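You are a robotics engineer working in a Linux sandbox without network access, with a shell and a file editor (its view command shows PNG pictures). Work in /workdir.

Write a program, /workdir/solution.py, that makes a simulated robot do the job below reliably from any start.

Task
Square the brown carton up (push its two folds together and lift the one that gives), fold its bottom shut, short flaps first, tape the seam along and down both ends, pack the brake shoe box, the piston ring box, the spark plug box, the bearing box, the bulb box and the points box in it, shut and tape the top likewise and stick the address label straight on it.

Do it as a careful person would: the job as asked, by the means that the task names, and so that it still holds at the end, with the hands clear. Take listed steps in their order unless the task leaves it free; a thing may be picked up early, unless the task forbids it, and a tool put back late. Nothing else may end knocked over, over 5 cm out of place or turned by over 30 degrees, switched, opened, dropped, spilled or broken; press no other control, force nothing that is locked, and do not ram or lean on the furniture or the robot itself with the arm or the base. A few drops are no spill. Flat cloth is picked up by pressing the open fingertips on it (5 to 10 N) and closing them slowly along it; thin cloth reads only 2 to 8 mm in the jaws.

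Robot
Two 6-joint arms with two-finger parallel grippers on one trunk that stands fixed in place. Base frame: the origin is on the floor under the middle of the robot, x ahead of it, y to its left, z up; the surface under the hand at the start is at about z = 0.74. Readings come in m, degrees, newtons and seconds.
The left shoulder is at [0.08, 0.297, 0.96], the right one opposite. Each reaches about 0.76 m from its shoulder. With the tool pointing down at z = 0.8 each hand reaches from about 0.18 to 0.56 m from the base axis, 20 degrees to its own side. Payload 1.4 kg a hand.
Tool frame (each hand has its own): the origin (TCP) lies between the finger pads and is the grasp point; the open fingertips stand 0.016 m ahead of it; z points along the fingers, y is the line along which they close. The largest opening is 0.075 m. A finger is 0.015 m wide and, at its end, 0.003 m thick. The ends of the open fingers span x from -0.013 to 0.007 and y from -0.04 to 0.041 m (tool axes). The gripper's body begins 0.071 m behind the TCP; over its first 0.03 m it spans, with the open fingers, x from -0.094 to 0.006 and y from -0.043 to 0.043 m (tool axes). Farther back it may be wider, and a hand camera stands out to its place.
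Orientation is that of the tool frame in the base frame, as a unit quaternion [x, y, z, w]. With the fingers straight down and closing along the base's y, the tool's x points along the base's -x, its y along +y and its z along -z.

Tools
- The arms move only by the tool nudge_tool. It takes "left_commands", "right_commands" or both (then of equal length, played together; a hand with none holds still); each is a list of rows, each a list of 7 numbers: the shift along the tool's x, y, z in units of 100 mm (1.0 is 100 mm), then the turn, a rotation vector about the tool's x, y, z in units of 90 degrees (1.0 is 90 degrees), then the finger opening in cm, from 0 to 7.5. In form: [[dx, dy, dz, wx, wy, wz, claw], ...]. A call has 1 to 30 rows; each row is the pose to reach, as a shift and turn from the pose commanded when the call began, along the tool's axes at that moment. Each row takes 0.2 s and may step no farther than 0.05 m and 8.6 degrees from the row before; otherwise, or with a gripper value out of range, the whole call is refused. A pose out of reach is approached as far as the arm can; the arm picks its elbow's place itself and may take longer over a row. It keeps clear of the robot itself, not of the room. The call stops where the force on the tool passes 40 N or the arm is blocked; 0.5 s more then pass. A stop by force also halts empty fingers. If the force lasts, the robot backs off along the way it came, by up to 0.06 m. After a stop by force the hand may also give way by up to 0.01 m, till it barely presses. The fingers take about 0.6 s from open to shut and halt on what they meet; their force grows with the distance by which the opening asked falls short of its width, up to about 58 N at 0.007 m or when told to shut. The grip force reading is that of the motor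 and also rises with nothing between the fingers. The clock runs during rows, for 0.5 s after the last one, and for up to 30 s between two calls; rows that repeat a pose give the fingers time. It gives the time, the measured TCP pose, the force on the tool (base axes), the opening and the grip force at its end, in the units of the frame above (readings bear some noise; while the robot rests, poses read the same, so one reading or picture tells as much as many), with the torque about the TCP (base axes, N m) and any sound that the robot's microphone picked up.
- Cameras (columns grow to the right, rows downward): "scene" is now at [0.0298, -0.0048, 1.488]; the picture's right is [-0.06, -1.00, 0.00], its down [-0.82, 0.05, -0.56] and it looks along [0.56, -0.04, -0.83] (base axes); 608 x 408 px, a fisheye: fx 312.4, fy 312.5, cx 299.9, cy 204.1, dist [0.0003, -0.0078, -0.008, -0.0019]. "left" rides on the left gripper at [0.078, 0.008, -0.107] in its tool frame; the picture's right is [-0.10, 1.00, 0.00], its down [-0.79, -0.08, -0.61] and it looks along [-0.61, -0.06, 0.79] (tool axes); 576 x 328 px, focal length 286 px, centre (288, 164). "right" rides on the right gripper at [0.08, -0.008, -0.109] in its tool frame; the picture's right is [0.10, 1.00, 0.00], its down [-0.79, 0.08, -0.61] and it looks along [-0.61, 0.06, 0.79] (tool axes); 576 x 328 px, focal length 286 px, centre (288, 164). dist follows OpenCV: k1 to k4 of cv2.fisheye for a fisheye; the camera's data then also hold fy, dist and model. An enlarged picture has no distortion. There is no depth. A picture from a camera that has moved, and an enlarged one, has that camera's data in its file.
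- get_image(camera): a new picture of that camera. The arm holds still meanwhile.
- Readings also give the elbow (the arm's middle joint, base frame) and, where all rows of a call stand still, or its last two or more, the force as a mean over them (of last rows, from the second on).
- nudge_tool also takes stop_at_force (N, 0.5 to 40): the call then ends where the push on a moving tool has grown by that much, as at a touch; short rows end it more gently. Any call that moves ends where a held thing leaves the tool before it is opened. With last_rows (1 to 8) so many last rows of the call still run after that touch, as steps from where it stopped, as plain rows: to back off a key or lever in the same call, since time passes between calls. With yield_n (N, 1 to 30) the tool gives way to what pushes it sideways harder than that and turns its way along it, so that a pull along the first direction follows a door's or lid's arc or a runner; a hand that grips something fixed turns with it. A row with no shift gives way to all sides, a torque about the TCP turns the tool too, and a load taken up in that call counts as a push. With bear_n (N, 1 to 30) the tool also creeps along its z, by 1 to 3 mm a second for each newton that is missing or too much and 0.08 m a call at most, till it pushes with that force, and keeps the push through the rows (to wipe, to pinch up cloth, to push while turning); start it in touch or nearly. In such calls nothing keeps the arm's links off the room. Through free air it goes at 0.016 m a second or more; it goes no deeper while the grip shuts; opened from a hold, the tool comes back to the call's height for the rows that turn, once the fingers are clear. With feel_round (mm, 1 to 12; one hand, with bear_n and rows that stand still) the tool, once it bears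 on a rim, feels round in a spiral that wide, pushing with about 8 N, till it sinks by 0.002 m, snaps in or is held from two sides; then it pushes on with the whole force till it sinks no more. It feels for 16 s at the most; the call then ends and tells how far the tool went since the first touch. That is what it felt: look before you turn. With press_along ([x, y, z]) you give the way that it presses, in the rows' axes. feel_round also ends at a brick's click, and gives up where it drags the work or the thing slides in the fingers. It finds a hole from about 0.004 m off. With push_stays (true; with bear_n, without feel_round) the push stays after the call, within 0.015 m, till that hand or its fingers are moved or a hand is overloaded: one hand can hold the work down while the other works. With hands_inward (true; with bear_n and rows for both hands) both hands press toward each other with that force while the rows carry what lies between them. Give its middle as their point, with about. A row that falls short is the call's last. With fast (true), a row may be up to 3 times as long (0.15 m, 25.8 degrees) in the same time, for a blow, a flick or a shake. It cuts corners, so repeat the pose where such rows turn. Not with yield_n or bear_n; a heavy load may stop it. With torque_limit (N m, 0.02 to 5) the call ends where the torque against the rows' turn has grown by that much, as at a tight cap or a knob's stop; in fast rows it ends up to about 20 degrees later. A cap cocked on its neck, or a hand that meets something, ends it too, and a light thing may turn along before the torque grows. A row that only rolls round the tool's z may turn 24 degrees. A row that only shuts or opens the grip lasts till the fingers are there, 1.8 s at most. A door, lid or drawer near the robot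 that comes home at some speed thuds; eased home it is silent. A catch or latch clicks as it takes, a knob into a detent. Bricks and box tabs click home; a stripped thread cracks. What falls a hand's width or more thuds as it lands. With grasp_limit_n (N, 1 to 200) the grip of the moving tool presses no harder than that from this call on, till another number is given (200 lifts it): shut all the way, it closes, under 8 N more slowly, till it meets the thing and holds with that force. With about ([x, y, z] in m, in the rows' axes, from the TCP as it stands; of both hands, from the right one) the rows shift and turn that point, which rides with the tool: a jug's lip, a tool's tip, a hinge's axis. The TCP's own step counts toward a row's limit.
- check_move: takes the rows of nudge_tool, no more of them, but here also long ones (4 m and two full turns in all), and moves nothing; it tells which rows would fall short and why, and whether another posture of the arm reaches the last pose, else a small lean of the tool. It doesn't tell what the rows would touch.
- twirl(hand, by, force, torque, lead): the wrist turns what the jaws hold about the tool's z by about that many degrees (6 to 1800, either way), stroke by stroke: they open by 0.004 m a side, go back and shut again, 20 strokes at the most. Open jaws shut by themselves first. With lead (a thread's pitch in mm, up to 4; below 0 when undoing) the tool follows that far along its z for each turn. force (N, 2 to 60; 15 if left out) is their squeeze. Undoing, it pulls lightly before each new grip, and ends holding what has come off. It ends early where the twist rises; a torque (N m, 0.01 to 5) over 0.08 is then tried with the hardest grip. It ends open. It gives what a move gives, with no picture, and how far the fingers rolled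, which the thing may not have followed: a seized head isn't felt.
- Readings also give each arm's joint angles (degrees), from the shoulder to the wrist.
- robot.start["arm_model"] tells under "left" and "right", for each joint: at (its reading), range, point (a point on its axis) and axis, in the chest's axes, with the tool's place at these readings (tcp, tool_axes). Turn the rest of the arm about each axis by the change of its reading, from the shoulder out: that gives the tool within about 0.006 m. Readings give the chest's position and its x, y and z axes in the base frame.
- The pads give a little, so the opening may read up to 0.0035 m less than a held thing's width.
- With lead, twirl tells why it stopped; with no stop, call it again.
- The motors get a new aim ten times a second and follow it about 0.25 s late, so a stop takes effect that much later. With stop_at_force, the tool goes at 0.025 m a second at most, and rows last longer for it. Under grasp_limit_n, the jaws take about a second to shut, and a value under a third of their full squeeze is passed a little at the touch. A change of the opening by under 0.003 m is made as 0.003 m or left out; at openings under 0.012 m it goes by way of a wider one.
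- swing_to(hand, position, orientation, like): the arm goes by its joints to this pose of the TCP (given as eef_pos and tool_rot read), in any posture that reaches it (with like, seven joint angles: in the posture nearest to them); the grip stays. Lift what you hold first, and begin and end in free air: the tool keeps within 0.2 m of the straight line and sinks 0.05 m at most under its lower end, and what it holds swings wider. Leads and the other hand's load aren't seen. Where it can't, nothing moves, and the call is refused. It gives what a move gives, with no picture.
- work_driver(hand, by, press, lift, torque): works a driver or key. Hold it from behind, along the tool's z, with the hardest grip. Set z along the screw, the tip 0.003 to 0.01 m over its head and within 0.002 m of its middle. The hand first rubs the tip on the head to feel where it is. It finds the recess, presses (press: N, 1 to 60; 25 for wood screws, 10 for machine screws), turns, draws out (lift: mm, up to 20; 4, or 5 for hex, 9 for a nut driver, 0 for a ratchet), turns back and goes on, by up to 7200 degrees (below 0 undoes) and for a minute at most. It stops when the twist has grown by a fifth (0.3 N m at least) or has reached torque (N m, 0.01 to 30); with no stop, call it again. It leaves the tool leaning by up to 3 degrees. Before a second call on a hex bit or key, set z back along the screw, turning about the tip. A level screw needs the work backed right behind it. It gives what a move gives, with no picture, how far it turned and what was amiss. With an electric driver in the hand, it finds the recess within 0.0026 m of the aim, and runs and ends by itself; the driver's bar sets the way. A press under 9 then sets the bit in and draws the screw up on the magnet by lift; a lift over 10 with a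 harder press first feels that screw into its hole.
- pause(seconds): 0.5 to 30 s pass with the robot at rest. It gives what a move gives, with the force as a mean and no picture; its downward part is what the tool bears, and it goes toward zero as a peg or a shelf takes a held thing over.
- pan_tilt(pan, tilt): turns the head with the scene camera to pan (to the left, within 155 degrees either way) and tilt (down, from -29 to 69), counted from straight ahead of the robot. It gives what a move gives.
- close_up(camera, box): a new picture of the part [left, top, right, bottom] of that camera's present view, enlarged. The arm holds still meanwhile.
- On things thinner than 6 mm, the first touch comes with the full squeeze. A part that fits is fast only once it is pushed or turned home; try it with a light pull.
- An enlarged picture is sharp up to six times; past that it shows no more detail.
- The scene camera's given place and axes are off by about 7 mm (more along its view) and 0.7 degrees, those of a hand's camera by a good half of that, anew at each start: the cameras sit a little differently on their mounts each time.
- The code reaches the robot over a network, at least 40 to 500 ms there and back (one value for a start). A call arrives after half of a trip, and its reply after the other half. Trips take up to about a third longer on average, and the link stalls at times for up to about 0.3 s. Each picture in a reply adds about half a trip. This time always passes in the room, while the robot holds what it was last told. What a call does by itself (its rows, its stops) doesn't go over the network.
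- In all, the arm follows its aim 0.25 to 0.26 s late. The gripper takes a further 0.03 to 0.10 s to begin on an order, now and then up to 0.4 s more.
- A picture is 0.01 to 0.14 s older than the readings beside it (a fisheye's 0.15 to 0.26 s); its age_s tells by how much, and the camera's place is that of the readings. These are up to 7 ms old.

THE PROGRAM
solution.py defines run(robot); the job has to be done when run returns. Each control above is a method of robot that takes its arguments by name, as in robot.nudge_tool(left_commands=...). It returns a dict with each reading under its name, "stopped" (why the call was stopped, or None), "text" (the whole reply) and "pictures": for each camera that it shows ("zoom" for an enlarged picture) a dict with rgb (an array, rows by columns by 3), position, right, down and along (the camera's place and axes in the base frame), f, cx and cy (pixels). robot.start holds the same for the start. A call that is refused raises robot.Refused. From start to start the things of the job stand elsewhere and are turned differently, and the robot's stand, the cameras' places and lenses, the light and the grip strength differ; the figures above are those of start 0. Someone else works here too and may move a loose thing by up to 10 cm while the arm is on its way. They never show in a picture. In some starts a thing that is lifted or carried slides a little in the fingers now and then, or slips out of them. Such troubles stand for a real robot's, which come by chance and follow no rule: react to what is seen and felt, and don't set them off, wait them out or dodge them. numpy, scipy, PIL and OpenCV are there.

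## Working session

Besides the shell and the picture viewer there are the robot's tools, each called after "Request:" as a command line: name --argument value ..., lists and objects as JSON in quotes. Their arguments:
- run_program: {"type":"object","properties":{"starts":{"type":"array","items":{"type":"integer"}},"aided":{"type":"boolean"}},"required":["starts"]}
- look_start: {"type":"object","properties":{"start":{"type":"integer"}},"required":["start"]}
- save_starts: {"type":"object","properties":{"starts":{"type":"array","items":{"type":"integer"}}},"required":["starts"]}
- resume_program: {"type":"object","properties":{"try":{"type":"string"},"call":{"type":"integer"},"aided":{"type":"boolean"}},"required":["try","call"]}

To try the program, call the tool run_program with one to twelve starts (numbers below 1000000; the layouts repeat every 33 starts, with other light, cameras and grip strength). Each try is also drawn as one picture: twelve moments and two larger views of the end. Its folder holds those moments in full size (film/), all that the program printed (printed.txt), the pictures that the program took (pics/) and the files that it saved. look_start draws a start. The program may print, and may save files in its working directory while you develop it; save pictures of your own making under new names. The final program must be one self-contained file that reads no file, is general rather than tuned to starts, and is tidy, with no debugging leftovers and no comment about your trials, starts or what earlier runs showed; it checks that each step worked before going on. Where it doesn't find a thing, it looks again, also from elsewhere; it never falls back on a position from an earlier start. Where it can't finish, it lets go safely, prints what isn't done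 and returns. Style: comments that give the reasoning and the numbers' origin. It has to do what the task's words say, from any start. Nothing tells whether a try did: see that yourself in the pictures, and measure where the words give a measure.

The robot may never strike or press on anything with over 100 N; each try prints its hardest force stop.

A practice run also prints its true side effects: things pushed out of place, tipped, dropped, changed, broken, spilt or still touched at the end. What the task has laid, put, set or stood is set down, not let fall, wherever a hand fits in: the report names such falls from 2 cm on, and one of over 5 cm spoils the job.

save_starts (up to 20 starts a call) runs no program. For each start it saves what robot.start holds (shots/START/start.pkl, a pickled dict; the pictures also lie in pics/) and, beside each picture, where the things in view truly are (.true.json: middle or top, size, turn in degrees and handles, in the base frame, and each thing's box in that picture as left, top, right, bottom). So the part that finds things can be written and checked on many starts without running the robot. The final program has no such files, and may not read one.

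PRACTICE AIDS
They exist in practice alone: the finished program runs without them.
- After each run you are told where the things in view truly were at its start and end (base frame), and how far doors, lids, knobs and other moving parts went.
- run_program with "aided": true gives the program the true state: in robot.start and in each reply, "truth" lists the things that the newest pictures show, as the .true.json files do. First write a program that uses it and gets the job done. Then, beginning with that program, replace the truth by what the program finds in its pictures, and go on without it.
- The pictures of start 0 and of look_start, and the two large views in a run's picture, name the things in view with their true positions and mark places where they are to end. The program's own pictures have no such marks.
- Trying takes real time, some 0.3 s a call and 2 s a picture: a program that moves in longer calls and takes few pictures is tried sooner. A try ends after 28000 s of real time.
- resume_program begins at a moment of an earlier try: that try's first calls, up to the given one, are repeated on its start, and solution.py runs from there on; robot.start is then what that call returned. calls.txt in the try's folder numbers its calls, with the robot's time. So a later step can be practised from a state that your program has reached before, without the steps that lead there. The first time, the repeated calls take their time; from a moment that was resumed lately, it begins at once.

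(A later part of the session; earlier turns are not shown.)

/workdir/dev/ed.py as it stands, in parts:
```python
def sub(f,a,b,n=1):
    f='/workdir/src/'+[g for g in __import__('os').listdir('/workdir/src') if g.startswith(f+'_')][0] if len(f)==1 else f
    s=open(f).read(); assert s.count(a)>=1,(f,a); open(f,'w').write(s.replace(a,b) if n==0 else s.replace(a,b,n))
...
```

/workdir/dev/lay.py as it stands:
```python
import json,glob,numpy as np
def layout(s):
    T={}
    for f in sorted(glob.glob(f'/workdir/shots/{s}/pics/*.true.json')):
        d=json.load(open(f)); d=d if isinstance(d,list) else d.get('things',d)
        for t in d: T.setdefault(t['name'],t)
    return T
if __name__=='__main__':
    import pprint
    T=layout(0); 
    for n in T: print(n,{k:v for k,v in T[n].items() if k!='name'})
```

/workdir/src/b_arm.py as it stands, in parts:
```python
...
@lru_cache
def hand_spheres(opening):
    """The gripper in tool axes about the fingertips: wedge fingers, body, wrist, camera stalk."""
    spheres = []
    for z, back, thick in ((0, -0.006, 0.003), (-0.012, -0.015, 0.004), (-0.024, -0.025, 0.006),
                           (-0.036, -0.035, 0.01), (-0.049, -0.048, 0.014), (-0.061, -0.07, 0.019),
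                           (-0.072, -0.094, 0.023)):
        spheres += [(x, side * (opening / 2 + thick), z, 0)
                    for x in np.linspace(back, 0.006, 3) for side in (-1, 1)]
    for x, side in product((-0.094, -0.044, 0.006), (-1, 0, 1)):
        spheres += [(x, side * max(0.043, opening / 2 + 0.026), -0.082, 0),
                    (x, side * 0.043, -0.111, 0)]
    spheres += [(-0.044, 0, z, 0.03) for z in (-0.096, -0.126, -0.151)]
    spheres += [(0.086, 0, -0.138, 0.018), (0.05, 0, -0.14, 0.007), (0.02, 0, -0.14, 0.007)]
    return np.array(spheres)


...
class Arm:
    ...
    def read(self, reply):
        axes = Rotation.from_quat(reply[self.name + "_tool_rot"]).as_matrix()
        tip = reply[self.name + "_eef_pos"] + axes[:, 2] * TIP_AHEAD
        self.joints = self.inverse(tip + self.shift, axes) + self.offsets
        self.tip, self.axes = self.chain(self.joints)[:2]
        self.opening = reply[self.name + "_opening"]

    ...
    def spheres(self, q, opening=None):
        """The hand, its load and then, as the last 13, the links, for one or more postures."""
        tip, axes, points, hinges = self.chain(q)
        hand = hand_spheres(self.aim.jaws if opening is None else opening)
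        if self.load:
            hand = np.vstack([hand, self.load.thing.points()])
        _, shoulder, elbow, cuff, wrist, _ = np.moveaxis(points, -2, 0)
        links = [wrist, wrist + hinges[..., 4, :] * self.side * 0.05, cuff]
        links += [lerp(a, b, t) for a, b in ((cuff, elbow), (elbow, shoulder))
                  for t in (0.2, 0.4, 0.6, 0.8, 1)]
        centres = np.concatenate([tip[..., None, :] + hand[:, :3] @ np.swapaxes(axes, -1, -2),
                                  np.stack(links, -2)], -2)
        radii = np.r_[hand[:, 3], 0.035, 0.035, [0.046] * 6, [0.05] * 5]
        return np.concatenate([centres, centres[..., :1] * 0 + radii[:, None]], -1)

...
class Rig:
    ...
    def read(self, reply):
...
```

```bash
cd /workdir; cat src/i_tape.py src/j_label.py src/k_run.py; cat dev/mk.py; cat dev/dry.py
```

```text
# ------------------------------------------------------------------------------------------- tape

GUN_TILTS, TAPING_TILT = np.arange(0, 41, 5), 15  # of the fingers on the handle


def gun_grasps(gun, reverse, tilts):
    """Fingertip points and tool axes on the handle, from above.

    The gun lies pointing away from the robot, and can only be taken with the hand's body towards
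    the roller. To tape, the wrist needs the reverse grasp; so the gun is parked crosswise, where
    both are in reach, and taken anew. With the body over the roll, the hand has to keep back.
    """
    axes = rot(Y, -np.asarray(tilts, float)) @ DOWN @ rot(Z, 180 * reverse)
    along = [-0.046 if reverse else np.interp(tilt, (0, 25), (-0.066, -0.048)) for tilt in tilts]
    return gun.origin + grid(along, [-0.016], [-0.021]).T @ gun.axes.T, gun.axes @ axes


def gun_ease(bench, gun, reverse, things):
    tilts = [TAPING_TILT] if reverse else GUN_TILTS
    return bench.ease_from_above(bench.right, *gun_grasps(gun, reverse, tilts), things, 0.06)


def parking_room(bench, gun, things):
    """How far a lying gun keeps from the things, the turning carton and the table's edge."""
    spheres = gun.points()
    return min(min(thing.gap(spheres).min() for thing in things),
               (norm(spheres[:, :2] - bench.spot[:2]) - spheres[:, 3]).min() - 0.14,
               gun.centre[0] - bench.eyes.edge - 0.04)


def parking_place(bench):
    """A place for the gun, out of the carton's way, where both grasps are in reach."""
    things = bench.things(bench.items[GUN], bench.carton)
    here, options = gun_ease(bench, bench.items[GUN], False, things), []
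    for x, y, yaw in grid(np.arange(bench.eyes.edge + 0.02, bench.eyes.edge + 0.22, 0.015),
                          np.arange(-0.4, -0.12, 0.015), range(-110, -39, 5)).T:
        gun = Gun(vec(x, y, Gun.HEIGHT), rot(Z, yaw))
        if (room := parking_room(bench, gun, things)) > 0:
            ease = min(np.minimum(here, gun_ease(bench, gun, False, things)).max(),
                       gun_ease(bench, gun, True, things)[0])
            options.append((min(ease, 1.3) + min(room / 0.03, 1.3) + min(ease, room / 0.02, 1), gun))
    if not options:
        raise Trouble("there is no room to park the tape gun")
    return max(options, key=lambda option: option[0])[1]


def take_gun(bench, reverse, tilt):
    arm, gun = bench.right, bench.items[GUN]
    (tip,), (axes,) = gun_grasps(gun, reverse, [tilt])
    bench.descend(arm, GUN, Goal(tip, axes, 0.06))
    gripped = (gun.at(Gun.GRIP) - arm.tip) @ axes * (1, 0, 1)  # the jaws centre the handle
    held = Gun(gripped - axes.T @ gun.axes @ Gun.GRIP, axes.T @ gun.axes)
    bench.lift(arm, Load(GUN, held, gun, Gun.HANDLE, Gun.WEIGHT, held.at(Gun.ROLLER)), 200)


def move_gun(bench, place):
    """Carry the gun to a place, with the hand's body over the roll."""
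    gun = bench.items[GUN]
    ease = np.minimum(*(gun_ease(bench, at, False, bench.things(gun)) for at in (gun, place)))
    take_gun(bench, False, GUN_TILTS[np.argmax(np.minimum(ease, 1) - 0.005 * abs(GUN_TILTS - 20))])
    bench.gun_home = bench.gun_home or gun
    bench.put_down(bench.right, place)
    bench.rest()
    if shifted(place, bench.see(GUN), 0.025, 12, 360):
        raise Trouble("the tape gun is not where it was put")


def lay_tape(bench):
    """Run the tape up the far end wall, along the seam and down the near one, and cut it."""
    rig, left, right = bench.rig, bench.left, bench.right
    carton = bench.see_carton()
    across, ahead = carton.axes[:, 0], carton.axes[:, 1]
    reach = Gun.ROLLER_RADIUS + CARD / 2  # from the fold lines to the roller's axle

    def gun_goal(along, above, lean):
        """The gun stands on its roller, with the handle leaning forwards."""
        axes = carton.axes @ rot(X, -lean) @ np.column_stack([-Z, -Y, -X])
        return right.holding(Gun(carton.at(0, along, above) - axes @ Gun.ROLLER, axes))

    def roll(along, above, lean, forward=0, down=0, step=0.006, hold=0):
        """Move the roller, pushing so; gives where along and how far above the top it has got."""
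        goal = replace(gun_goal(along, above, lean), push=forward * ahead - down * Z)
        rig.move({right: goal}, step=step, turn=3, hold=hold)
        right.correct([across] + [ahead] * (not forward) + [Z] * (not down), gain=0.5)
        return ((right.contact() - carton.at(0, 0, 0)) @ carton.axes)[1:]

    def straddle(along, above, jaws, force=0):
        return Goal(carton.at(0, along, 0.003 + above), carton.axes @ tilted(-90, 42, 0), jaws,
                    -force * Z)

    def steady(out, above, force=0):
        axes = rot(Z, carton.yaw - SEAM_YAW) @ tilted(-85, 49, -118)
        return Goal(carton.at(0.052 + out, 0.03, 0.003 + above), axes, 0, -force * Z)

    bench.go({right: gun_goal(-LONG - 0.07, -0.03, 0)})
    rig.settle(right)
    bench.check_hold(right)
    held = bench.eyes.seek("the tape gun", bench.eyes.held_gun, right, right.load.thing)
    right.load = replace(right.load, thing=held, contact=held.at(Gun.ROLLER))
    # The open left hand straddles the seam and presses both long flaps shut.
    bench.approach({left: straddle(0.06, 0.08, WIDE)})
    rig.move({left: [straddle(0.06, 0.05, WIDE), straddle(0.06, 0, WIDE, 10)]}, step=0.008, hold=2)
    rig.move({left: straddle(0.06, 0, 0.035, 13)}, hold=5)
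    carton = bench.carton = replace(carton, flaps=np.full(4, 90.0))

    rig.heard.clear()
    roll(-LONG - 0.035, -0.05, 0, step=0.015, hold=1)
    roll(-LONG - reach - 0.004, -0.05, 0)
    wall = roll(-LONG - reach, -0.05, 0, forward=5, hold=3)[0]
    along, above = roll(wall, -0.015, 0, forward=4)
    for height in np.arange(-0.011, 0.035, 0.004):  # up in small steps until the wall gives out
        if along < wall + 0.006:
            along, above = roll(wall, height, 0, forward=3)
    along = roll(max(along, wall + 0.015), above, 0, forward=1, down=2)[0]
    roll(max(along, wall + 0.025), reach, 0, down=4)
    for along in (-0.07, -0.035, 0):
        roll(along, reach, np.interp(along, (-0.1, 0), (0, 5)), down=4)
    # The tape now holds the flaps; the left hand moves aside and holds the carton instead.
    rig.move({left: [straddle(0.06, 0, 0.035), straddle(0.11, 0.04, 0.035)]}, step=0.012)
    rig.move({left: straddle(0.11, 0.04, 0).moved(0.08 * across)})
    bench.go({left: steady(0.02, 0.04)})
    rig.move({left: [steady(0, 0), steady(0, 0, 16)]}, step=0.008)
    # The handle leans ever farther forwards, so that the roller can reach down the near wall.
    for along in np.arange(0.015, 0.091, 0.015):
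        top = roll(along, reach, 5 + 450 * along, down=5.5)[1]
    # Pressed on the corner the roller would stick, so it goes round it free.
    for along, above in ((0.094, 0.002), (LONG + reach + 0.008, 0.002),
                         (LONG + reach + 0.008, -0.026), (LONG + reach + 0.003, -0.026)):
        roll(along, top + above, 48)
    roll(LONG + reach, top - 0.026, 48, forward=-5.5, hold=1)
    for above in np.arange(0.036, 0.081, 0.011):
        roll(LONG + reach, top - above, 48, forward=-5.5, step=0.004)
    # Drawn away from the wall and raised, the gun brings its blade onto the tape.
    for away in np.arange(0.004, 0.13, 0.02):
        roll(LONG + reach + away, -0.06 + 0.3 * away, 48 - 300 * away)
    rig.move({left: [steady(0, 0.005), steady(0.06, 0.05)]}, step=0.012)
    roll(LONG + 0.1, 0.06, 10, step=0.02)
    bench.rest(left)


def tape(bench):
    slide(bench, replace(bench.carton, centre=bench.spot, yaw=SEAM_YAW))
    gun = bench.see(GUN)
    if not bench.gun_home or gun_ease(bench, gun, True, bench.things(gun))[0] < 0.3:
        move_gun(bench, parking_place(bench))
    take_gun(bench, True, TAPING_TILT)
    lay_tape(bench)
    bench.put_down(bench.right, bench.right.load.source)
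    bench.rest()
    if bench.see_carton().flaps.min() < 70:
        raise Trouble("the tape does not hold the flaps")


def return_gun(bench):
    if shifted(bench.gun_home, bench.see(GUN), 0.025, 12, 360):
        move_gun(bench, bench.gun_home)


# ------------------------------------------------------------------------------------------ label

LABEL_INSET = 0.04  # from the label's middle to the fingertips, on its free end


def label_axes(yaw, swing):
    """Jaws above and below a level label, the fingers dipping by 30 degrees and swung aside."""
    return rot(Z, yaw) @ rot(Y, 30) @ rot(Z, swing) @ frame(X, Z)


def take_label(bench):
    """Pinch the end that overhangs the feeder and draw the label off. Gives the hand's swing."""
    rig, arm, eyes = bench.rig, bench.right, bench.eyes
    label = bench.label = eyes.seek("the label", eyes.label, bench.label.centre, LABEL_HEIGHT)
    inwards = label.axes[:, 0]
    tip = label.centre - LABEL_INSET * inwards
    things = bench.things(bench.feeder)
    swings = np.arange(-45, 11, 5.0)
    axes = label_axes(yaw_of(label), swings)
    ease = np.min([bench.ease(arm, tip + by, axes, things, 0.03) for by in
                   (0, -0.05 * inwards, 0.12 * Z - 0.1 * inwards)], 0)
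    best = np.argmax(np.minimum(ease, 2) - 0.02 * abs(swings))
    grasp = Goal(tip, axes[best], 0.022)
    bench.go({arm: grasp.moved(0.06 * Z - 0.05 * inwards, jaws=0.03)})
    rig.move({arm: grasp.moved(-0.045 * inwards, jaws=0.03)}, step=0.015)
    rig.settle(arm)
    rig.move({arm: grasp}, step=0.008, hold=1)
    arm.correct()
    rig.move({arm: grasp}, hold=1)
    rig.grip(arm, 0, 20)
    rig.move({arm: arm.aim.moved(0.12 * Z - 0.1 * inwards)}, step=0.008)
    hanging = Block(0.035 * Z, np.eye(3), vec(0.04, 0.025, 0.055))
    arm.load = Load(LABEL, hanging)
    return swings[best]


def stick_label(bench):
    """Lay the label on the top, its long side along the seam, and press it on."""
    rig, left, right = bench.rig, bench.left, bench.right
    slide(bench, replace(bench.carton, centre=bench.spot, yaw=LABEL_YAW))
    swing = take_label(bench)
    bench.rest(right)
    carton = bench.see_carton()

    def place(ahead, above):
        return carton.at(-0.028, -ahead, above)

    def lay(ahead, above, jaws=0):
        return Goal(place(ahead, above), label_axes(carton.yaw - 90, swing), jaws)

    def press(ahead, above, force=0):
        return Goal(place(ahead, above), tilted(-45, 45, -60), 0, -force * Z)

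    bench.approach({right: lay(-0.025, 0.095)})
    # The free end droops and touches first; the hand comes down along the arc of the paper.
    rig.move({right: [lay(-0.025, 0.07), lay(-0.035, 0.05), lay(-0.045, 0.025), lay(-0.05, 0.01)]},
             step=0.008, hold=1)
    right.load = None
    bench.go({left: press(0.035, 0.05)})
    rig.move({left: [press(0.035, 0.003), press(0.035, 0.003, 5)]}, step=0.01, hold=2)
    rig.grip(right, 0.01)
    rig.move({right: lay(-0.085, 0.014, 0.01)}, step=0.005)
    rig.move({right: lay(-0.15, 0.05, 0.01)}, step=0.012)
    bench.rest(right)
    # Wiping would drag the label along, so it is pressed on spot by spot.
    rig.move({left: [press(0.035, 0.003), press(0.035, 0.02)]}, step=0.01)
    for ahead in (0, -0.04):
        rig.move({left: [press(ahead, 0.02), press(ahead, 0.003), press(ahead, 0.003, 6)]},
                 step=0.01, hold=2)
        rig.move({left: [press(ahead, 0.003), press(ahead, 0.02)]}, step=0.01)
    rig.move({left: left.aim.moved(0.04 * Z)})
    bench.rest()
    label = bench.eyes.seek("the label", bench.eyes.label, place(0, 0), carton.top + CARD)
    if abs(wrap(yaw_of(label) - bench.see_carton().yaw, 90)) > 8:
        print("The label is not straight.")


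# -------------------------------------------------------------------------------------------- job

STEPS = (
    ("looking over the table", get_ready),
    ("making room", make_room),
    ("squaring the carton", square),
    ("standing it on its top", stand_on_top),
    ("folding the short bottom flaps", fold_short_flaps),
    ("folding the long bottom flaps", fold_long_flaps),
    ("taping the bottom", tape),
    ("laying the carton down", lay_down),
    ("standing it upright", stand_upright),
    ("packing the boxes", pack),
    ("folding the short top flaps", fold_short_flaps),
    ("folding the long top flaps", fold_long_flaps),
    ("taping the top", tape),
    ("sticking on the label", stick_label),
    ("putting the tape gun back", return_gun),
)


def run(robot):
    bench = Bench(robot)
    for number, (_, step) in enumerate(STEPS):
        try:
            bench.attempt(step)
        except Trouble as trouble:
            print(f"Stopped: {trouble}. Not done:", ", ".join(what for what, _ in STEPS[number:]))
            return
    print("Done.")
"""mk.py [last] [run first]: build solution.py with the wrapper; 'final' builds it plain"""
import os,sys,glob,pickle,zlib,base64
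src=''.join(open(f).read() for f in sorted(glob.glob('/workdir/src/[a-w]_*.py'))); a=sys.argv[1:]
if a[:1]!=['final']:
    last=int(a[0]) if a else 99; first=0; st=None
    if len(a)>1:
        first=int(a[2]); ck=pickle.load(open(f'/workdir/runs/{a[1]}/ck{first:02d}.pkl','rb')); st=base64.b64encode(zlib.compress(pickle.dumps(ck))).decode(); print('resume at call',ck[0])
    if os.environ.get('X'): src+=open(os.environ['X']).read()
    src+=f'\nFIRST,LAST,STATE={first},{last},{st!r}\n'+open('/workdir/dev/wrap.py').read()
open('/workdir/solution.py','w').write(src); compile(src,'s','exec')
exec(open('base.py').read())
from lay import layout
import traceback
STIFFNESS=STIFFNESS*1e6
def quat(R): return Rotation.from_matrix(R).as_quat()
class Robot:
    class Refused(Exception): pass
    def __init__(s):
        s.P={'left':(vec(.2994,.2535,.9553),DOWN,.075),'right':(vec(.272,-.022,.956),DOWN,.075)}; s.t=0; s.calls=0; s.pics=0; s.start=s.reply(); s.hook=None
    def reply(s):
        r=dict(stopped=None,text='',t=s.t)
        for h,(p,R,o) in s.P.items(): r[h+'_eef_pos']=p; r[h+'_tool_rot']=quat(R); r[h+'_opening']=o
        return r
    def pause(s,seconds): s.t+=seconds; return s.reply()
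    def nudge_tool(s,left_commands=None,right_commands=None,**k):
        C={h:np.array(c) for h,c in(('left',left_commands),('right',right_commands)) if c}; P0=dict(s.P); s.calls+=1
        for i in range(len(next(iter(C.values())))):
            for h,c in C.items():
                p,R,_=P0[h]; n=(p+R@c[i,:3]*.1,R@turned(c[i,3:6]*90),c[i,6]/100)
                assert norm(n[0]-s.P[h][0])<.05 and norm(turn_between(n[1],s.P[h][1]))<8.6,(h,i,norm(n[0]-s.P[h][0]))
                s.P[h]=n[:2]+(max(n[2],W.get(h,0)),)
            s.t+=.2; s.hook(C)
        s.t+=.7; return s.reply()
W={}; LASTN=[0]
class FakeEyes:
    def __init__(s,rig): s.head={'position':vec(.03,0,1.488)}; s.edge,s.wall=EDGE,WALLY; s.card=lying((EDGE+.6,WALLY+.55),0,vec(.1,.2,.17))
    def seek(s,what,f,*a): robot.pics+=1; return f(*a)
    def balance(s): return True
    def room(s): return True
    def carton(s,g,o=()): return g[0] if bench.carton else TUBE
    def gun(s,near): return bench.items.get(GUN,GUN0)
    def held_gun(s,a,h): return h
    def label(s,near,h,size=0): return LABEL0
    def boxes(s,names,c): return {n:BX[n] for n in names}
    def box(s,n,g,c): robot.pics+=1; return g
    def clutter(s,k): return [lying((EDGE+.22,WALLY+1.08+.1),0,vec(.18,.1,.025))]
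    def fingertip(s,arm):
        robot.pics+=1
        class V:
            def remount(s,m): pass
            def project(s,t): return vec(0,0)
            def scale(s,t): return 1
        return V(),vec(0,0)
Eyes=FakeEyes
_lift,_lg,_sv,_cal,_pd,_tb,_tu=Bench.lift,Bench.let_go,Arm.solve,calibrate,Bench.put_down,take_box,turn_box
def lift(b,arm,load,f): LASTN[0]=load.name; W[arm.name]=load.width-.002; _lift(b,arm,load,f)
def let_go(b,arm,o): W.pop(arm.name,0); _lg(b,arm,o)
def put_down(b,arm,t): NOTE.append('>%.2f,%.2f'%tuple(t.centre[:2])); _pd(b,arm,t)
Bench.lift,Bench.let_go,Bench.put_down=lift,let_go,put_down
def calibrate(b):
    if not os.environ.get('C'): return
    _cal(b)
    for a in b.arms: a.calibrate(np.zeros(6),np.zeros(3))
def take_box(b,arm,name,g): NOTE.append('%s:%s(%d,%d%s)'%(arm.name[0],name[:3],g.tilt,g.inset*1e3,',l%d,s%d'%(g.lean,g.skew) if g.lean or g.skew else '')); _tb(b,arm,name,g)
def turn_box(b,name):
    r=_tu(b,name); NOTE.append(('TURN ' if r else 'STUCK ')+name[:3]); return r
_tt=touch_table
def touch_table(b,a,x):
    r=_tt(b,a,x)
    if not r: NOTE.append('notouch')
    return r
def solve(s,tip,axes):
    q=_sv(s,tip,axes); t,a=s.chain(q)[:2]; l=norm(turn_between(a,axes))
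    if l>M.get('lean',(2,))[0]: M['lean']=(round(l),s.name,tip.round(2).tolist(),'miss %.0f'%(norm(t-tip)*1e3))
    return q
Arm.solve=solve
def hook(C):
    S={}
    for a in bench.arms:
        p,R,o=robot.P[a.name]; S[a]=a.spheres(a.inverse(p+R[:,2]*.016,R),round(o,3))
    G={'arms':apart(S[bench.left],S[bench.right]).min()}
    for a in bench.arms:
        if a.name in C:
            for n,t in [('wall',bench.fixtures[0])]+list(zip(('card','clutter'),bench.fixtures[1:]))+[('feeder',bench.feeder)]*bool(bench.feeder)+[(n[:3] if n!=GUN else 'gun',b) for n,t in bench.items.items() for b in t.blocks() if not(a.load and a.load.name==n or W.get(a.name) and n==LASTN[0])]:
                G[a.name[0]+n]=min(G.get(a.name[0]+n,9),t.gap(S[a]).min())
    for n,g in G.items():
        if g<M.get(n,.004 if n!='arms' else .01): M[n]=round(g,3)
STAND=json.load(open('stands.json'))
quiet=os.environ.get('Q'); last=int(os.environ.get('N',99))
for st in map(int,sys.argv[1:]):
    T=layout(st); EDGE,WALLY=STAND[str(st)]; t=T.get('brown carton')
    if t: TUBE=Tube(vec(*t['centre'][:2],0),t['yaw']+90,0)
    else: TUBE=Tube(vec(EDGE+.18,WALLY+.56,0),0,0)
    t=T.get('red tape gun',dict(centre=[EDGE+.212,WALLY+.225],yaw=5)); GUN0=Gun(vec(*t['centre'][:2],Gun.HEIGHT),rot(Z,t['yaw']))
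    t=T.get('address label',dict(centre=[EDGE+.29,WALLY+.1,.815],yaw=-90)); LABEL0=Block(vec(*t['centre']),rot(Z,t['yaw']+90),LABEL_HALF)
    BX={n:lying(T[n]['centre'],T[n]['yaw'],BOXES[n][1]/2) for n in BOXES}
    robot=Robot(); robot.hook=hook; bench=Bench(robot); W.clear(); print('== start',st,EDGE,WALLY)
    for k,(what,step) in enumerate(STEPS[:last]):
        if os.environ.get('B') and k>1:
            if k!=9: continue
            bench.carton=packing_place(bench)
        M={}; NOTE=[]; t0=time.time()
        try: step(bench)
        except Trouble as e: print('  ',what,'TROUBLE',e,NOTE); break
        if step in(make_room,pack): M={k:v for k,v in M.items() if k=='lean' or v<-.001}
        if step is not make_room: M={k:v for k,v in M.items() if not (step in(tape,return_gun) and k=='rgun' and v>-.006)}
        if not quiet or M or NOTE: print('  ',what,'t=%d calls=%d pics=%d cpu %.0f'%(robot.t,robot.calls,robot.pics,time.time()-t0) if not quiet else '',{k:(v if k=='lean' else float(v)) for k,v in M.items()},*NOTE)
```

```bash
cd /workdir/dev; cat wrap.py; cat lg.sh; cat ed.py; cat base.py; cat rep.py; ls; ls ../runs | tail -5; du -sh ../runs; df -h /workdir | tail -1
```

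```text
# ================================================================ development wrapper
import pickle, base64, zlib, time, traceback
np.set_printoptions(precision=3, suppress=True, linewidth=220)
class D: n = 0; t = 0; truth = {}; fresh = {}; log = open('log.txt', 'w', buffering=1); views = []; rec = open('eyes.pkl', 'wb'); bench = None; last = None
def note(*a): print('%3d %6.1f' % (D.n, D.t), *a, file=D.log)
def freeze(o):
    if isinstance(o, Arm) and freeze.deep: return ('@arm', o.name)
    if type(o).__name__ in ('Goal', 'Load', 'Block', 'Tube', 'Carton', 'Gun'): return ('@', type(o).__name__, freeze(vars(o)))
    if isinstance(o, dict): return {k: freeze(v) for k, v in o.items()}
    if isinstance(o, (list, tuple)): return [freeze(v) for v in o]
    return o
freeze.deep = True
def thaw(o):
    if isinstance(o, tuple) and o[0] == '@': return globals()[o[1]](**thaw(o[2]))
    if isinstance(o, dict): return {k: thaw(v) for k, v in o.items()}
    if isinstance(o, list): return [thaw(v) for v in o]
    return o
def parts_of(b): return {'bench': b, 'eyes': b.eyes, 'left': b.left, 'right': b.right}
def snapshot(b): return {k: freeze({n: v for n, v in vars(o).items() if n not in ('rig', 'eyes', 'left', 'right', 'arms', 'head')}) for k, o in parts_of(b).items()}
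class Proxy:
    def __init__(s, r): s.r = r; s.start = r.start; s.Refused = r.Refused
    def __getattr__(s, name):
        def call(**k):
            rep = getattr(s.r, name)(**k); D.n += 1; D.t = rep.get('t', D.t); D.last = rep
            D.fresh = {t['name']: t for t in rep.get('truth') or []}; D.truth.update(D.fresh)
            x = [l for l in rep['text'].split('\n') if l.startswith(('heard', 'stopped')) or 'reach' in l]
            if rep['stopped'] or x: note('   !', rep['stopped'] or '', *[l[:150] for l in x])
            return rep
        return call
def true_carton():
    T = D.truth; t = T.get('brown carton')
    if not t: return ''
    o = 'T%s y%d t%d' % (np.array(t['centre']), wrap(t['yaw'] + 90 - 45, 180) + 45, t['tilt'])
    if t['tilt'] > 80:
        y = t['yaw'] + 90; c = vec(*t['centre']) + heading(y) * SHORT; o = 'T%s y%d t%d' % (c, wrap(y - 45, 180) + 45, t['tilt'])
    return o + ' ' + ' '.join(''.join(w[0] for w in n.split()[2:]) + '=%.0f' % v['now'] for n, v in sorted(T.items()) if n.startswith('brown carton') and 'now' in v and abs(v['now']) > 3 and (n.endswith('flap') or 'right' in n))
def overlay(v, parts, name):
    im = cv2.resize(v.picture['rgb'], v.shape[::-1], interpolation=cv2.INTER_AREA)[..., ::-1].copy()
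    im[v.hidden] = im[v.hidden] // 2 + np.uint8([60, 0, 0])
    for p in parts: cv2.drawContours(im, cv2.findContours(v.draw([p]), 0, 1)[0], -1, (0, 255, 0))
    cv2.imwrite('o%03d_%s.jpg' % (D.n, name), im)
def watch(cls, name, after):
    f = getattr(cls, name)
    def g(s, *a, **k):
        D.views = []; r = f(s, *a, **k)
        try:
            after(s, r, *a)
            pickle.dump(dict(n=D.n, name=name, args=freeze(a), result=freeze(r) if name != 'fingertip' else None, views=[v[:2] for v in D.views], state=snapshot(D.bench), truth=dict(D.truth)), D.rec); D.rec.flush()
        except Exception: note(traceback.format_exc())
        return r
    setattr(cls, name, g)
_view = Eyes.view
def view(s, *a, **k):
    v = _view(s, *a, **k); D.views.append((D.n, np.packbits(v.hidden), v)); return v
Eyes.view = view
def a_carton(s, r, g, *a):
    note('carton', r and '%s %s' % (type(r).__name__, r.numbers().round(3)), true_carton()); overlay(D.views[-1][2], (r or g[0]).parts(), 'carton')
def err(r, n, turn=0, period=180):
    t = D.truth.get(n)
    if not r or not t: return r and (r.centre, round(yaw_of(r)))
    c = r.origin if isinstance(r, Gun) else r.centre
    return '%s y%.0f err %s %.0f%s' % (c, yaw_of(r), ((c - t['centre']) * 1e3).round(), wrap(yaw_of(r) - t['yaw'] - turn, period), ' tilt %d' % t['tilt'] if t['tilt'] else '')
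def a_box(s, r, n, g, c): note(n, err(r, n, 0, 90)); (r or overlay(D.views[-1][2], g.parts(), 'box'))
def a_gun(s, r, *a): note('gun', err(r, 'red tape gun', 0, 360)); overlay(D.views[-1][2], r.parts() if r else [], 'gun')
def a_label(s, r, *a): note('label', err(r, 'address label', 90)); overlay(D.views[-1][2], r.parts() if r else [], 'label')
def world(arm, g): return Gun(arm.tip + arm.axes @ g.origin, arm.axes @ g.axes)
def a_held(s, r, arm, h):
    t = D.fresh.get('red tape gun'); w = world(arm, r or h)
    note('held gun', bool(r), 'roller moved', ((w.at(Gun.ROLLER) - world(arm, h).at(Gun.ROLLER)) * 1e3).round(), t and ('origin err', ((w.origin - t['centre']) * 1e3).round(), 'handle err', ((w.at(vec(-.094, -.016, 0)) - t['handles'][0]) * 1e3).round()))
    overlay(D.views[-1][2], w.parts(), 'held')
watch(Eyes, 'carton', a_carton); watch(Eyes, 'box', a_box); watch(Eyes, 'gun', a_gun); watch(Eyes, 'label', a_label); watch(Eyes, 'held_gun', a_held)
watch(Eyes, 'fingertip', lambda s, r, arm: note('tip', arm.name, arm.tip, r and ((r[1] - r[0].project(arm.tip)) / r[0].scale(arm.tip) * 1e3).round(1)))
_move = Rig.move
def move(s, paths, *a, **k):
    try: _move(s, paths, *a, **k)
    finally:
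        note('    ', *['%s %s e%s r%.0f%s o%.1f' % (arm.name[0], arm.contact(), ((arm.contact() - arm.contact(arm.aim)) * 1e3).round().astype(int), norm(turn_between(arm.axes, arm.aim.axes)), ' F%.0f' % norm(arm.aim.push) if arm.aim.push.any() else '', arm.opening * 1e3) for arm in paths], '| ' + true_carton() if 'brown carton' in D.fresh else '')
Rig.move = move
_print = print
def print(*a, **k):
    if 'file' not in k: note('PRINT', *a)
    _print(*a, **k)
def traced(name):
    f = globals()[name]
    def g(*a, **k):
        note('>', name, *[x for x in a[1:] if isinstance(x, (str, bool))]); return f(*a, **k)
    globals()[name] = g
for _n in 'calibrate shift_box carry_box turn_box take_box pack_box drag_flat slide tumble break_long_flaps press_long_flaps take_gun move_gun lay_tape take_label'.split(): traced(_n)
def staged(k, what, step):
    def g(b):
        if k < FIRST: return
        if k >= LAST: raise SystemExit
        pickle.dump((D.n, snapshot(b)), open('ck%02d.pkl' % k, 'ab')); note('=====', k, what, 'real %.0f' % (time.time() - T0))
        if k == 1: note('mount', b.eyes.mount * [1e3, 1e3, 1e3, 1, 1, 1], [(a.offsets, a.shift * 1e3) for a in b.arms], b.eyes.edge, b.eyes.wall, b.spot, [(f.centre[:2], f.half[:2]) for f in b.fixtures[1:]])
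        return step(b)
    return what, g
T0 = time.time(); STEPS = tuple(staged(k, *s) for k, s in enumerate(STEPS))
_init = Bench.__init__
def init(s, robot):
    _init(s, robot); D.bench = s
    if STATE:
        D.n, st = pickle.loads(zlib.decompress(base64.b64decode(STATE)))
        for k, o in parts_of(s).items(): vars(o).update(thaw(st[k]))
        s.eyes.pan = None; s.eyes.turn(0)
Bench.__init__ = init
_run = run
def run(robot):
    try: _run(Proxy(robot))
    except SystemExit: pass
    finally: note('END real %.0f' % (time.time() - T0)); _print('calls', D.n, 't', D.t, 'real %.0f' % (time.time() - T0))
#!/bin/bash
# lg.sh RUN FROM [TO]: part of a log
d=$(ls -d /workdir/runs/$1*|head -1); sed -n "/===== $2 /,/===== ${3:-99} /p" $d/log.txt | sed 's/(the readings are from.*//' | cut -c1-${W:-170} | if [ -z "$T" ]; then sed 's/| T.*//'; else cat; fi
def sub(f,a,b,n=1):
    f='/workdir/src/'+[g for g in __import__('os').listdir('/workdir/src') if g.startswith(f+'_')][0] if len(f)==1 else f
    s=open(f).read(); assert s.count(a)>=1,(f,a); open(f,'w').write(s.replace(a,b) if n==0 else s.replace(a,b,n))
def cut(f,a,b,new):
    f='/workdir/src/'+[g for g in __import__('os').listdir('/workdir/src') if g.startswith(f+'_')][0] if len(f)==1 else f
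    s=open(f).read(); i=s.index(a); j=s.index(b,i) if b else len(s); open(f,'w').write(s[:i]+new+s[j:])
import glob,pickle,sys,time,json,os
SRC=[f for f in sorted(glob.glob('/workdir/src/[a-w]_*.py'))]
exec(compile(''.join(open(f).read() for f in SRC),'SRC','exec'))
np.set_printoptions(precision=3,suppress=True,linewidth=200)
def loadpic(f):
    d=json.load(open(f[:-4]+'.json')); d={k:(np.array(v) if isinstance(v,list) else v) for k,v in d.items()}; d['rgb']=cv2.imread(f)[...,::-1].copy(); return d
def resample(pics,point,size,head):
    """what close_up would give, made from pictures taken from the same place"""
    al=unit(point-head['position']); r=unit(np.cross(head['down'],al)); dn=np.cross(al,r); f=304/np.tan(size/2/norm(point-head['position']))
    u,v=np.meshgrid(np.arange(608)+.5-304,np.arange(608)+.5-304); rays=u[...,None]*r+v[...,None]*dn+f*al; out=np.full((608,608,3),90,np.uint8)
    for p in sorted(pics,key=lambda p:p['f']):
        x,y,z=(rays@p[k] for k in('right','down','along'))
        if p.get('model')=='fisheye':
            q=np.hypot(x,y); t=np.arctan2(q,z); k=p['dist']; t=t*(1+k[0]*t**2+k[1]*t**4+k[2]*t**6+k[3]*t**8); x,y=x*t/q,y*t/q
        else: x,y=x/z,y/z
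        mx,my=(p['cx']-.5+p['f']*x).astype('f4'),(p['cy']-.5+p['f']*y).astype('f4'); H,W=p['rgb'].shape[:2]; ok=(mx>0)&(mx<W-1)&(my>0)&(my<H-1)
        out[ok]=cv2.remap(p['rgb'],mx,my,cv2.INTER_LINEAR)[ok]
    return dict(rgb=out,position=head['position'],right=r,down=dn,along=al,f=f,cx=304,cy=304)
class OffEyes(Eyes):
    def __init__(s,pics,head): s.pics,s.head=pics,head; s.mount,s.cast=np.zeros(6),np.zeros(2); s.views=[]
    def view(s,point,size,shrink=2):
        v=View(resample(s.pics,point,size,s.head),s.mount,s.cast,shrink); s.views.append(v); return v
def overlay(v,parts,size=None):
    im=cv2.resize(v.picture['rgb'],v.shape[::-1],interpolation=cv2.INTER_AREA)[...,::-1].copy()
    im[v.hidden]=im[v.hidden]//2+np.uint8([60,0,0]); cv2.drawContours(im,cv2.findContours(v.draw(parts),0,1)[0],-1,(0,255,0)); return im if size is None else cv2.resize(im,(size,size))
"""replay of recorded vision calls"""
exec(open('/workdir/dev/base.py').read())
def thaw(o):
    if isinstance(o, tuple) and o[0] == '@': return globals()[o[1]](**thaw(o[2]))
    if isinstance(o, dict): return {k: thaw(v) for k, v in o.items()}
    if isinstance(o, list): return [thaw(v) for v in o]
    return o
def records(run):
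    d=glob.glob(f'/workdir/runs/{run}*')[0]; f=open(d+'/eyes.pkl','rb'); out=[]
    while True:
        try: r=pickle.load(f)
        except EOFError: return out
        r['dir']=d; r['state']=thaw(r['state']); r['args']=thaw(r['args']); r['result']=thaw(r['result']); out.append(r)
def pic(r,n): return loadpic(glob.glob(r['dir']+'/pics/%03d_*zoom*.png'%n)[0])
def viewof(r,k=-1,shrink=2):
    n,h=r['views'][k]; e=r['state']['eyes']; v=View(pic(r,n),e['mount'],e['cast'],shrink); v.hidden=np.unpackbits(h)[:v.hidden.size].reshape(v.shape)>0; return v
base.py
crop.py
dry.py
e1.py
e2.py
e3.py
e4.py
e5.py
e6.py
e7.py
ed.py
g1.py
g2.py
g3.py
g4.py
g5.py
g6.py
geo.py
gun0.py
h1.py
h2.py
h3.py
kin.py
last.py
last_.py
lay.py
lg.sh
lib0.py
lib1.py
mk.py
mk.sh
mont.py
rep.py
stands.json
t1.py
t10.py
t11.py
t12.py
t13.py
t14.py
t15.py
t16.py
t17.py
t18.py
t19.py
t2.py
t20.py
t21.py
t22.py
t23.py
t24.py
t25.py
t26.py
t27.py
t28.py
t29.py
t3.py
t4.py
t5.py
t6.py
t7.py
t8.py
t9.py
vis.py
wrap.py
x1.py
052_start6
053_start6
054_start2
055_start2
056_start2
615M	../runs
/dev/vda        252G  2.5G   79G   4% /
```

```bash
cd /workdir/dev; cat > /tmp/e.py <<'E'
exec(open('/workdir/dev/ed.py').read())
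sub('b','def hand_spheres(opening):','def hand_spheres(opening, camera_side):')
sub('b','spheres += [(0.086, 0, -0.138, 0.018), (0.05, 0, -0.14, 0.007), (0.02, 0, -0.14, 0.007)]','spheres += [(0.086, 0.008 * camera_side, -0.138, 0.0135),\n                (0.05, 0, -0.14, 0.007), (0.02, 0, -0.14, 0.007)]')
sub('b','hand_spheres(self.aim.jaws if opening is None else opening)','hand_spheres(self.aim.jaws if opening is None else opening, self.side)')
E
python /tmp/e.py; grep -n hand_spheres ../src/*; time C=1 python dry.py 0 6; Q=1 B=1 python dry.py 2 4 32
```

```text
../src/b_arm.py:21:def hand_spheres(opening, camera_side):
../src/b_arm.py:165:        hand = hand_spheres(self.aim.jaws if opening is None else opening, self.side)
== start 0 0.243 -0.533
   looking over the table t=100 calls=34 pics=22 cpu 2 {}
   making room t=183 calls=73 pics=37 cpu 4 {} l:poi(-2,22) >0.43,0.38 l:spa(-2,40) >0.42,0.44 l:pis(18,22) >0.37,0.29
   squaring the carton t=233 calls=85 pics=42 cpu 1 {'rgun': -0.005}
   standing it on its top t=257 calls=92 pics=46 cpu 0 {}
   folding the short bottom flaps t=293 calls=100 pics=51 cpu 1 {}
   folding the long bottom flaps t=374 calls=123 pics=60 cpu 2 {'arms': 0.005}
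   taping the bottom t=540 calls=206 pics=67 cpu 9 {'arms': 0.008} >0.32,-0.20 >0.32,-0.20
   laying the carton down t=603 calls=222 pics=76 cpu 1 {}
   standing it upright t=626 calls=228 pics=80 cpu 0 {}
   packing the boxes t=868 calls=324 pics=120 cpu 3 {'lean': (11, 'left', [0.36, 0.1, 0.96], 'miss 0')} l:bul(10,20) l:poi(20,18) l:spa(20,22) l:bra(10,26) l:bea(34,22) >0.42,0.38 l:bea(0,20) l:pis(0,20)
   folding the short top flaps t=907 calls=332 pics=125 cpu 1 {'rgun': 0.003}
   folding the long top flaps t=983 calls=353 pics=134 cpu 1 {'arms': 0.005}
   taping the top t=1116 calls=422 pics=140 cpu 1 {'arms': 0.008} >0.32,-0.20
The label is not straight.
   sticking on the label t=1194 calls=448 pics=148 cpu 1 {'lean': (9, 'right', [0.28, -0.03, 0.89], 'miss 0')}
   putting the tape gun back t=1222 calls=461 pics=150 cpu 0 {} >0.49,-0.30
== start 6 0.243 -0.583
   looking over the table t=104 calls=34 pics=22 cpu 2 {}
   making room t=160 calls=60 pics=32 cpu 3 {} l:pis(-2,22) >0.46,0.38 l:bea(50,22) >0.40,0.30
   squaring the carton t=194 calls=68 pics=35 cpu 0 {'rgun': -0.005}
   standing it on its top t=218 calls=75 pics=39 cpu 0 {}
   folding the short bottom flaps t=254 calls=83 pics=44 cpu 1 {}
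   folding the long bottom flaps t=334 calls=106 pics=53 cpu 2 {'arms': 0.005}
   taping the bottom t=491 calls=187 pics=60 cpu 11 {'arms': 0.008} >0.32,-0.20 >0.32,-0.20
   laying the carton down t=552 calls=203 pics=69 cpu 1 {}
   standing it upright t=575 calls=209 pics=73 cpu 0 {}
   packing the boxes t=813 calls=305 pics=113 cpu 3 {'lean': (11, 'left', [0.36, 0.1, 0.96], 'miss 0')} l:bul(10,20) l:poi(20,18) l:bra(25,26) l:spa(54,40,l-7,s0) >0.39,0.43 l:spa(20,22) l:bea(0,20) l:pis(0,20)
   folding the short top flaps t=852 calls=313 pics=118 cpu 1 {'rgun': 0.003}
   folding the long top flaps t=930 calls=335 pics=127 cpu 2 {'arms': 0.005}
   taping the top t=1062 calls=404 pics=133 cpu 1 {'arms': 0.008} >0.32,-0.20
The label is not straight.
   sticking on the label t=1140 calls=430 pics=141 cpu 1 {'lean': (9, 'right', [0.28, -0.03, 0.89], 'miss 0')}
   putting the tape gun back t=1170 calls=443 pics=143 cpu 0 {} >0.49,-0.35
== start 2 0.343 -0.533
the piston ring box can't be got at; trying again
the piston ring box can't be got at; trying again
the piston ring box can't be got at; trying again
   making room TROUBLE the piston ring box can't be got at ['l:bul(-2,35)', '>0.41,0.38', 'l:spa(-2,40)', '>0.40,0.44', 'l:bea(18,22)', '>0.49,0.40', 'STUCK pis', 'STUCK pis', 'STUCK pis', 'STUCK pis']
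== start 4 0.343 -0.433
the piston ring box can't be got at; trying again
the piston ring box can't be got at; trying again
the piston ring box can't be got at; trying again
   making room TROUBLE the piston ring box can't be got at ['l:spa(-2,40)', '>0.50,0.44', 'STUCK pis', 'STUCK pis', 'STUCK pis', 'STUCK pis']
== start 32 0.293 -0.633
the points box can't be got at; trying again
the points box can't be got at; trying again
the points box can't be got at; trying again
   making room TROUBLE the points box can't be got at ['l:spa(-2,40)', '>0.42,0.38', 'l:bea(2,22)', '>0.47,0.33', 'r:pis(50,28)', '>0.45,0.24', 'l:pis(-2,22)', '>0.33,0.38', 'STUCK poi', 'l:bra(26,40)', '>0.57,0.36', 'STUCK poi', 'STUCK poi', 'STUCK poi', 'STUCK poi']
real	0m54.984s
user	0m54.814s
sys	0m0.263s
```

```bash
cd /workdir/dev; python mk.py 6
```

```text
(no output)
```

Request:
run_program --starts '[0]' --aided true

```text
start 0: the program ran to its end; ended at 400 s after 299 calls; force stops 0; side effects: none; picture: runs/057_start0/film.png
truly, at the start (base frame, m): brown carton middle [0.344, 0.078, 0.742], turned -83.0 degrees; brake shoe box middle [0.569, 0.407, 0.758], turned 79.0 degrees; brown carton inside top [0.299, 0.073, 0.818], turned -83.0 degrees; piston ring box middle [0.601, 0.225, 0.749], turned -52.0 degrees; spark plug box middle [0.479, 0.257, 0.753], turned 71.0 degrees; bearing box middle [0.683, 0.36, 0.751], turned 177.0 degrees; bulb box middle [0.35, 0.361, 0.759], turned -169.0 degrees; points box middle [0.346, 0.254, 0.752], turned 110.0 degrees; address label middle [0.535, -0.438, 0.815], turned -96.0 degrees; brown carton back bottom flap middle [0.273, -0.081, 0.751], turned to 0.0 degrees (shut 90.0, open 0.0); brown carton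 back wall middle [0.361, -0.071, 0.751], turned to 178.0 degrees (shut 90.0, open 0.0); brown carton front bottom flap middle [0.255, 0.068, 0.742], turned to 0.0 degrees (shut 90.0, open 0.0); brown carton left bottom flap middle [0.255, 0.103, 0.748], turned to 0.0 degrees (shut 90.0, open 0.0); brown carton left wall middle [0.339, 0.113, 0.748], turned to 2.0 degrees (shut 90.0, open 0.0); brown carton back top flap middle [0.449, -0.06, 0.751], turned to 0.0 degrees (shut 90.0, open 0.0); brown carton left top flap middle [0.424, 0.123, 0.748], turned to 0.0 degrees (shut 90.0, open 0.0)
truly, at the end (base frame, m): brown carton middle [0.403, 0.111, 0.742], turned -72.0 degrees; brake shoe box middle [0.571, 0.425, 0.758], turned 75.0 degrees; brown carton inside top [0.36, 0.097, 0.818], turned -72.0 degrees; piston ring box middle [0.496, 0.437, 0.749], turned 0.0 degrees; spark plug box middle [0.407, 0.438, 0.753], turned 16.0 degrees; bearing box middle [0.683, 0.36, 0.751], turned 177.0 degrees; bulb box middle [0.349, 0.388, 0.759], turned -175.0 degrees; points box middle [0.421, 0.408, 0.752], turned -165.0 degrees; address label middle [0.535, -0.438, 0.815], turned -96.0 degrees; red tape gun middle [0.427, -0.284, 0.769], turned 5.0 degrees; brown carton left top flap middle [0.457, 0.219, 0.815], turned to -1.3 degrees (shut 90.0, open 0.0); label feeder middle [0.561, -0.441, 0.777], turned -96.0 degrees; brown carton left wall middle [0.376, 0.192, 0.815], turned to 69.3 degrees (shut 90.0, open 0.0); brown carton right bottom flap middle [0.364, -0.047, 0.813], turned to 0.2 degrees (shut 90.0, open 0.0); brown carton back top flap middle [0.503, 0.088, 0.886], turned to 0.0 degrees (shut 90.0, open 0.0); brown carton right wall middle [0.445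, -0.021, 0.813], turned to 69.3 degrees (shut 90.0, open 0.0)
truly, parts that move: brown carton back bottom flap turns from 90 (shut) to 0 (open) degrees: 0 at the start, -0.7 to 0 on the way, -0.7 at the end; brown carton back wall turns from 90 (shut) to 0 (open) degrees: 178 at the start, 45 to 178 on the way, 110.7 at the end; brown carton front bottom flap turns from 90 (shut) to 0 (open) degrees: 0 at the start, 0 to 0.3 on the way, 0.3 at the end; brown carton left bottom flap turns from 90 (shut) to 0 (open) degrees: 0 at the start, 0 to 0 on the way, 0 at the end; brown carton left wall turns from 90 (shut) to 0 (open) degrees: 2 at the start, 2 to 135 on the way, 69.3 at the end; brown carton back top flap turns from 90 (shut) to 0 (open) degrees: 0 at the start, -0.1 to 0 on the way, 0 at the end; brown carton left top flap turns from 90 (shut) to 0 (open) degrees: 0 at the start, -2.4 to 0.2 on the way, -1.3 at the end; brown carton front top flap turns from 90 (shut) to 0 (open) degrees: 0 at the start, 0 to 0.1 on the way, 0.1 at the end
the points box is not to be seen; trying again
the points box is not to be seen; trying again
the points box is not to be seen; trying again
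the points box is not to be seen; trying again
the carton is not square; trying again
the carton has not turned over; trying again
the carton stands where the hands can't take it; trying again
the carton stands where the hands can't take it; trying again
Stopped: the carton stands where the hands can't take it. Not done: standing it on its top, folding the short bottom flaps, folding the long bottom flaps, taping the bottom, laying the carton down, standing it upright, packing the boxes, folding the short top flaps, folding the long top flaps, taping the top, sticking on the label, putting the tape gun back
calls 299 t 399.8 real 528
```

```bash
cd /workdir/dev; W=150 ./lg.sh 057 1 2 | grep -v '^ *[0-9]* *[0-9.]*      ' ; ls ../runs/057_start0 | head -80
```

```text
 76  105.5 ===== 1 making room real 132
 76  105.5 mount [-0.004 -9.79  -9.674 -0.356  0.281  0.16 ] [(array([-0.209, -0.073, -0.135, -4.323, -0.495,  0.   ]), array([-21.148,   2.838,   1.2
 76  105.5 > shift_box points box
 77  105.5 points box [0.339 0.254 0.752] y-70 err [-7.  0.  0.] 0
 77  105.5 > carry_box points box
 77  105.5 > take_box points box
 81  116.9 points box [0.339 0.254 0.752] y-69 err [-7. -0.  0.] 1
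 97  144.5 points box None
101  144.5 points box None
105  147.2 points box None
111  149.8 points box None
115  152.2 PRINT the points box is not to be seen; trying again
118  155.1 > shift_box points box
120  155.1 points box None
124  155.1 points box None
128  157.9 points box None
134  160.5 points box None
138  162.9 PRINT the points box is not to be seen; trying again
141  165.8 > shift_box points box
143  165.8 points box None
149  168.1 points box None
155  170.7 points box None
159  170.7 points box None
161  173.5 PRINT the points box is not to be seen; trying again
164  176.4 > shift_box points box
166  176.4 points box None
172  178.7 points box None
178  181.2 points box None
182  181.2 points box None
184  184.1 PRINT the points box is not to be seen; trying again
187  187.0 ===== 1 making room real 269
187  187.0 mount [-0.004 -9.79  -9.674 -0.356  0.281  0.16 ] [(array([-0.209, -0.073, -0.135, -4.323, -0.495,  0.   ]), array([-21.148,   2.838,   1.2
187  187.0 > shift_box spark plug box
188  187.0 spark plug box [0.473 0.257 0.753] y71 err [-6. -0.  0.] 0
188  187.0 > carry_box spark plug box
188  187.0 > take_box spark plug box
190  192.2 spark plug box [0.473 0.257 0.753] y71 err [-6. -0.  0.] 0
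208  220.1 spark plug box [0.401 0.438 0.753] y16 err [-6.  1.  0.] 0
208  220.1 > shift_box piston ring box
209  220.1 piston ring box [0.595 0.225 0.749] y38 err [-6.  0.  0.] 0
209  220.1 > carry_box piston ring box
209  220.1 > take_box piston ring box
211  226.2 piston ring box [0.595 0.225 0.749] y39 err [-6.  0.  0.] 1
227  251.8 piston ring box [0.489 0.438 0.749] y0 err [-7.  1.  0.] 0
227  251.8 ===== 2 squaring the carton real 342
calls.txt
ck00.pkl
ck01.pkl
ck02.pkl
ck03.pkl
eyes.pkl
film
film.png
log.txt
o006_carton.jpg
o007_label.jpg
o016_gun.jpg
o065_carton.jpg
o066_label.jpg
o075_gun.jpg
o097_box.jpg
o101_box.jpg
o105_box.jpg
o111_box.jpg
o120_box.jpg
o124_box.jpg
o128_box.jpg
o134_box.jpg
o143_box.jpg
o149_box.jpg
o155_box.jpg
o159_box.jpg
o166_box.jpg
o172_box.jpg
o178_box.jpg
o182_box.jpg
o228_carton.jpg
o231_carton.jpg
o235_carton.jpg
o239_carton.jpg
o247_carton.jpg
o251_carton.jpg
o255_carton.jpg
o259_carton.jpg
o263_carton.jpg
o271_carton.jpg
o272_carton.jpg
o273_carton.jpg
o277_carton.jpg
o284_carton.jpg
o288_carton.jpg
o289_carton.jpg
o293_carton.jpg
o294_carton.jpg
o298_carton.jpg
o299_carton.jpg
pics
printed.txt
solution.py
```

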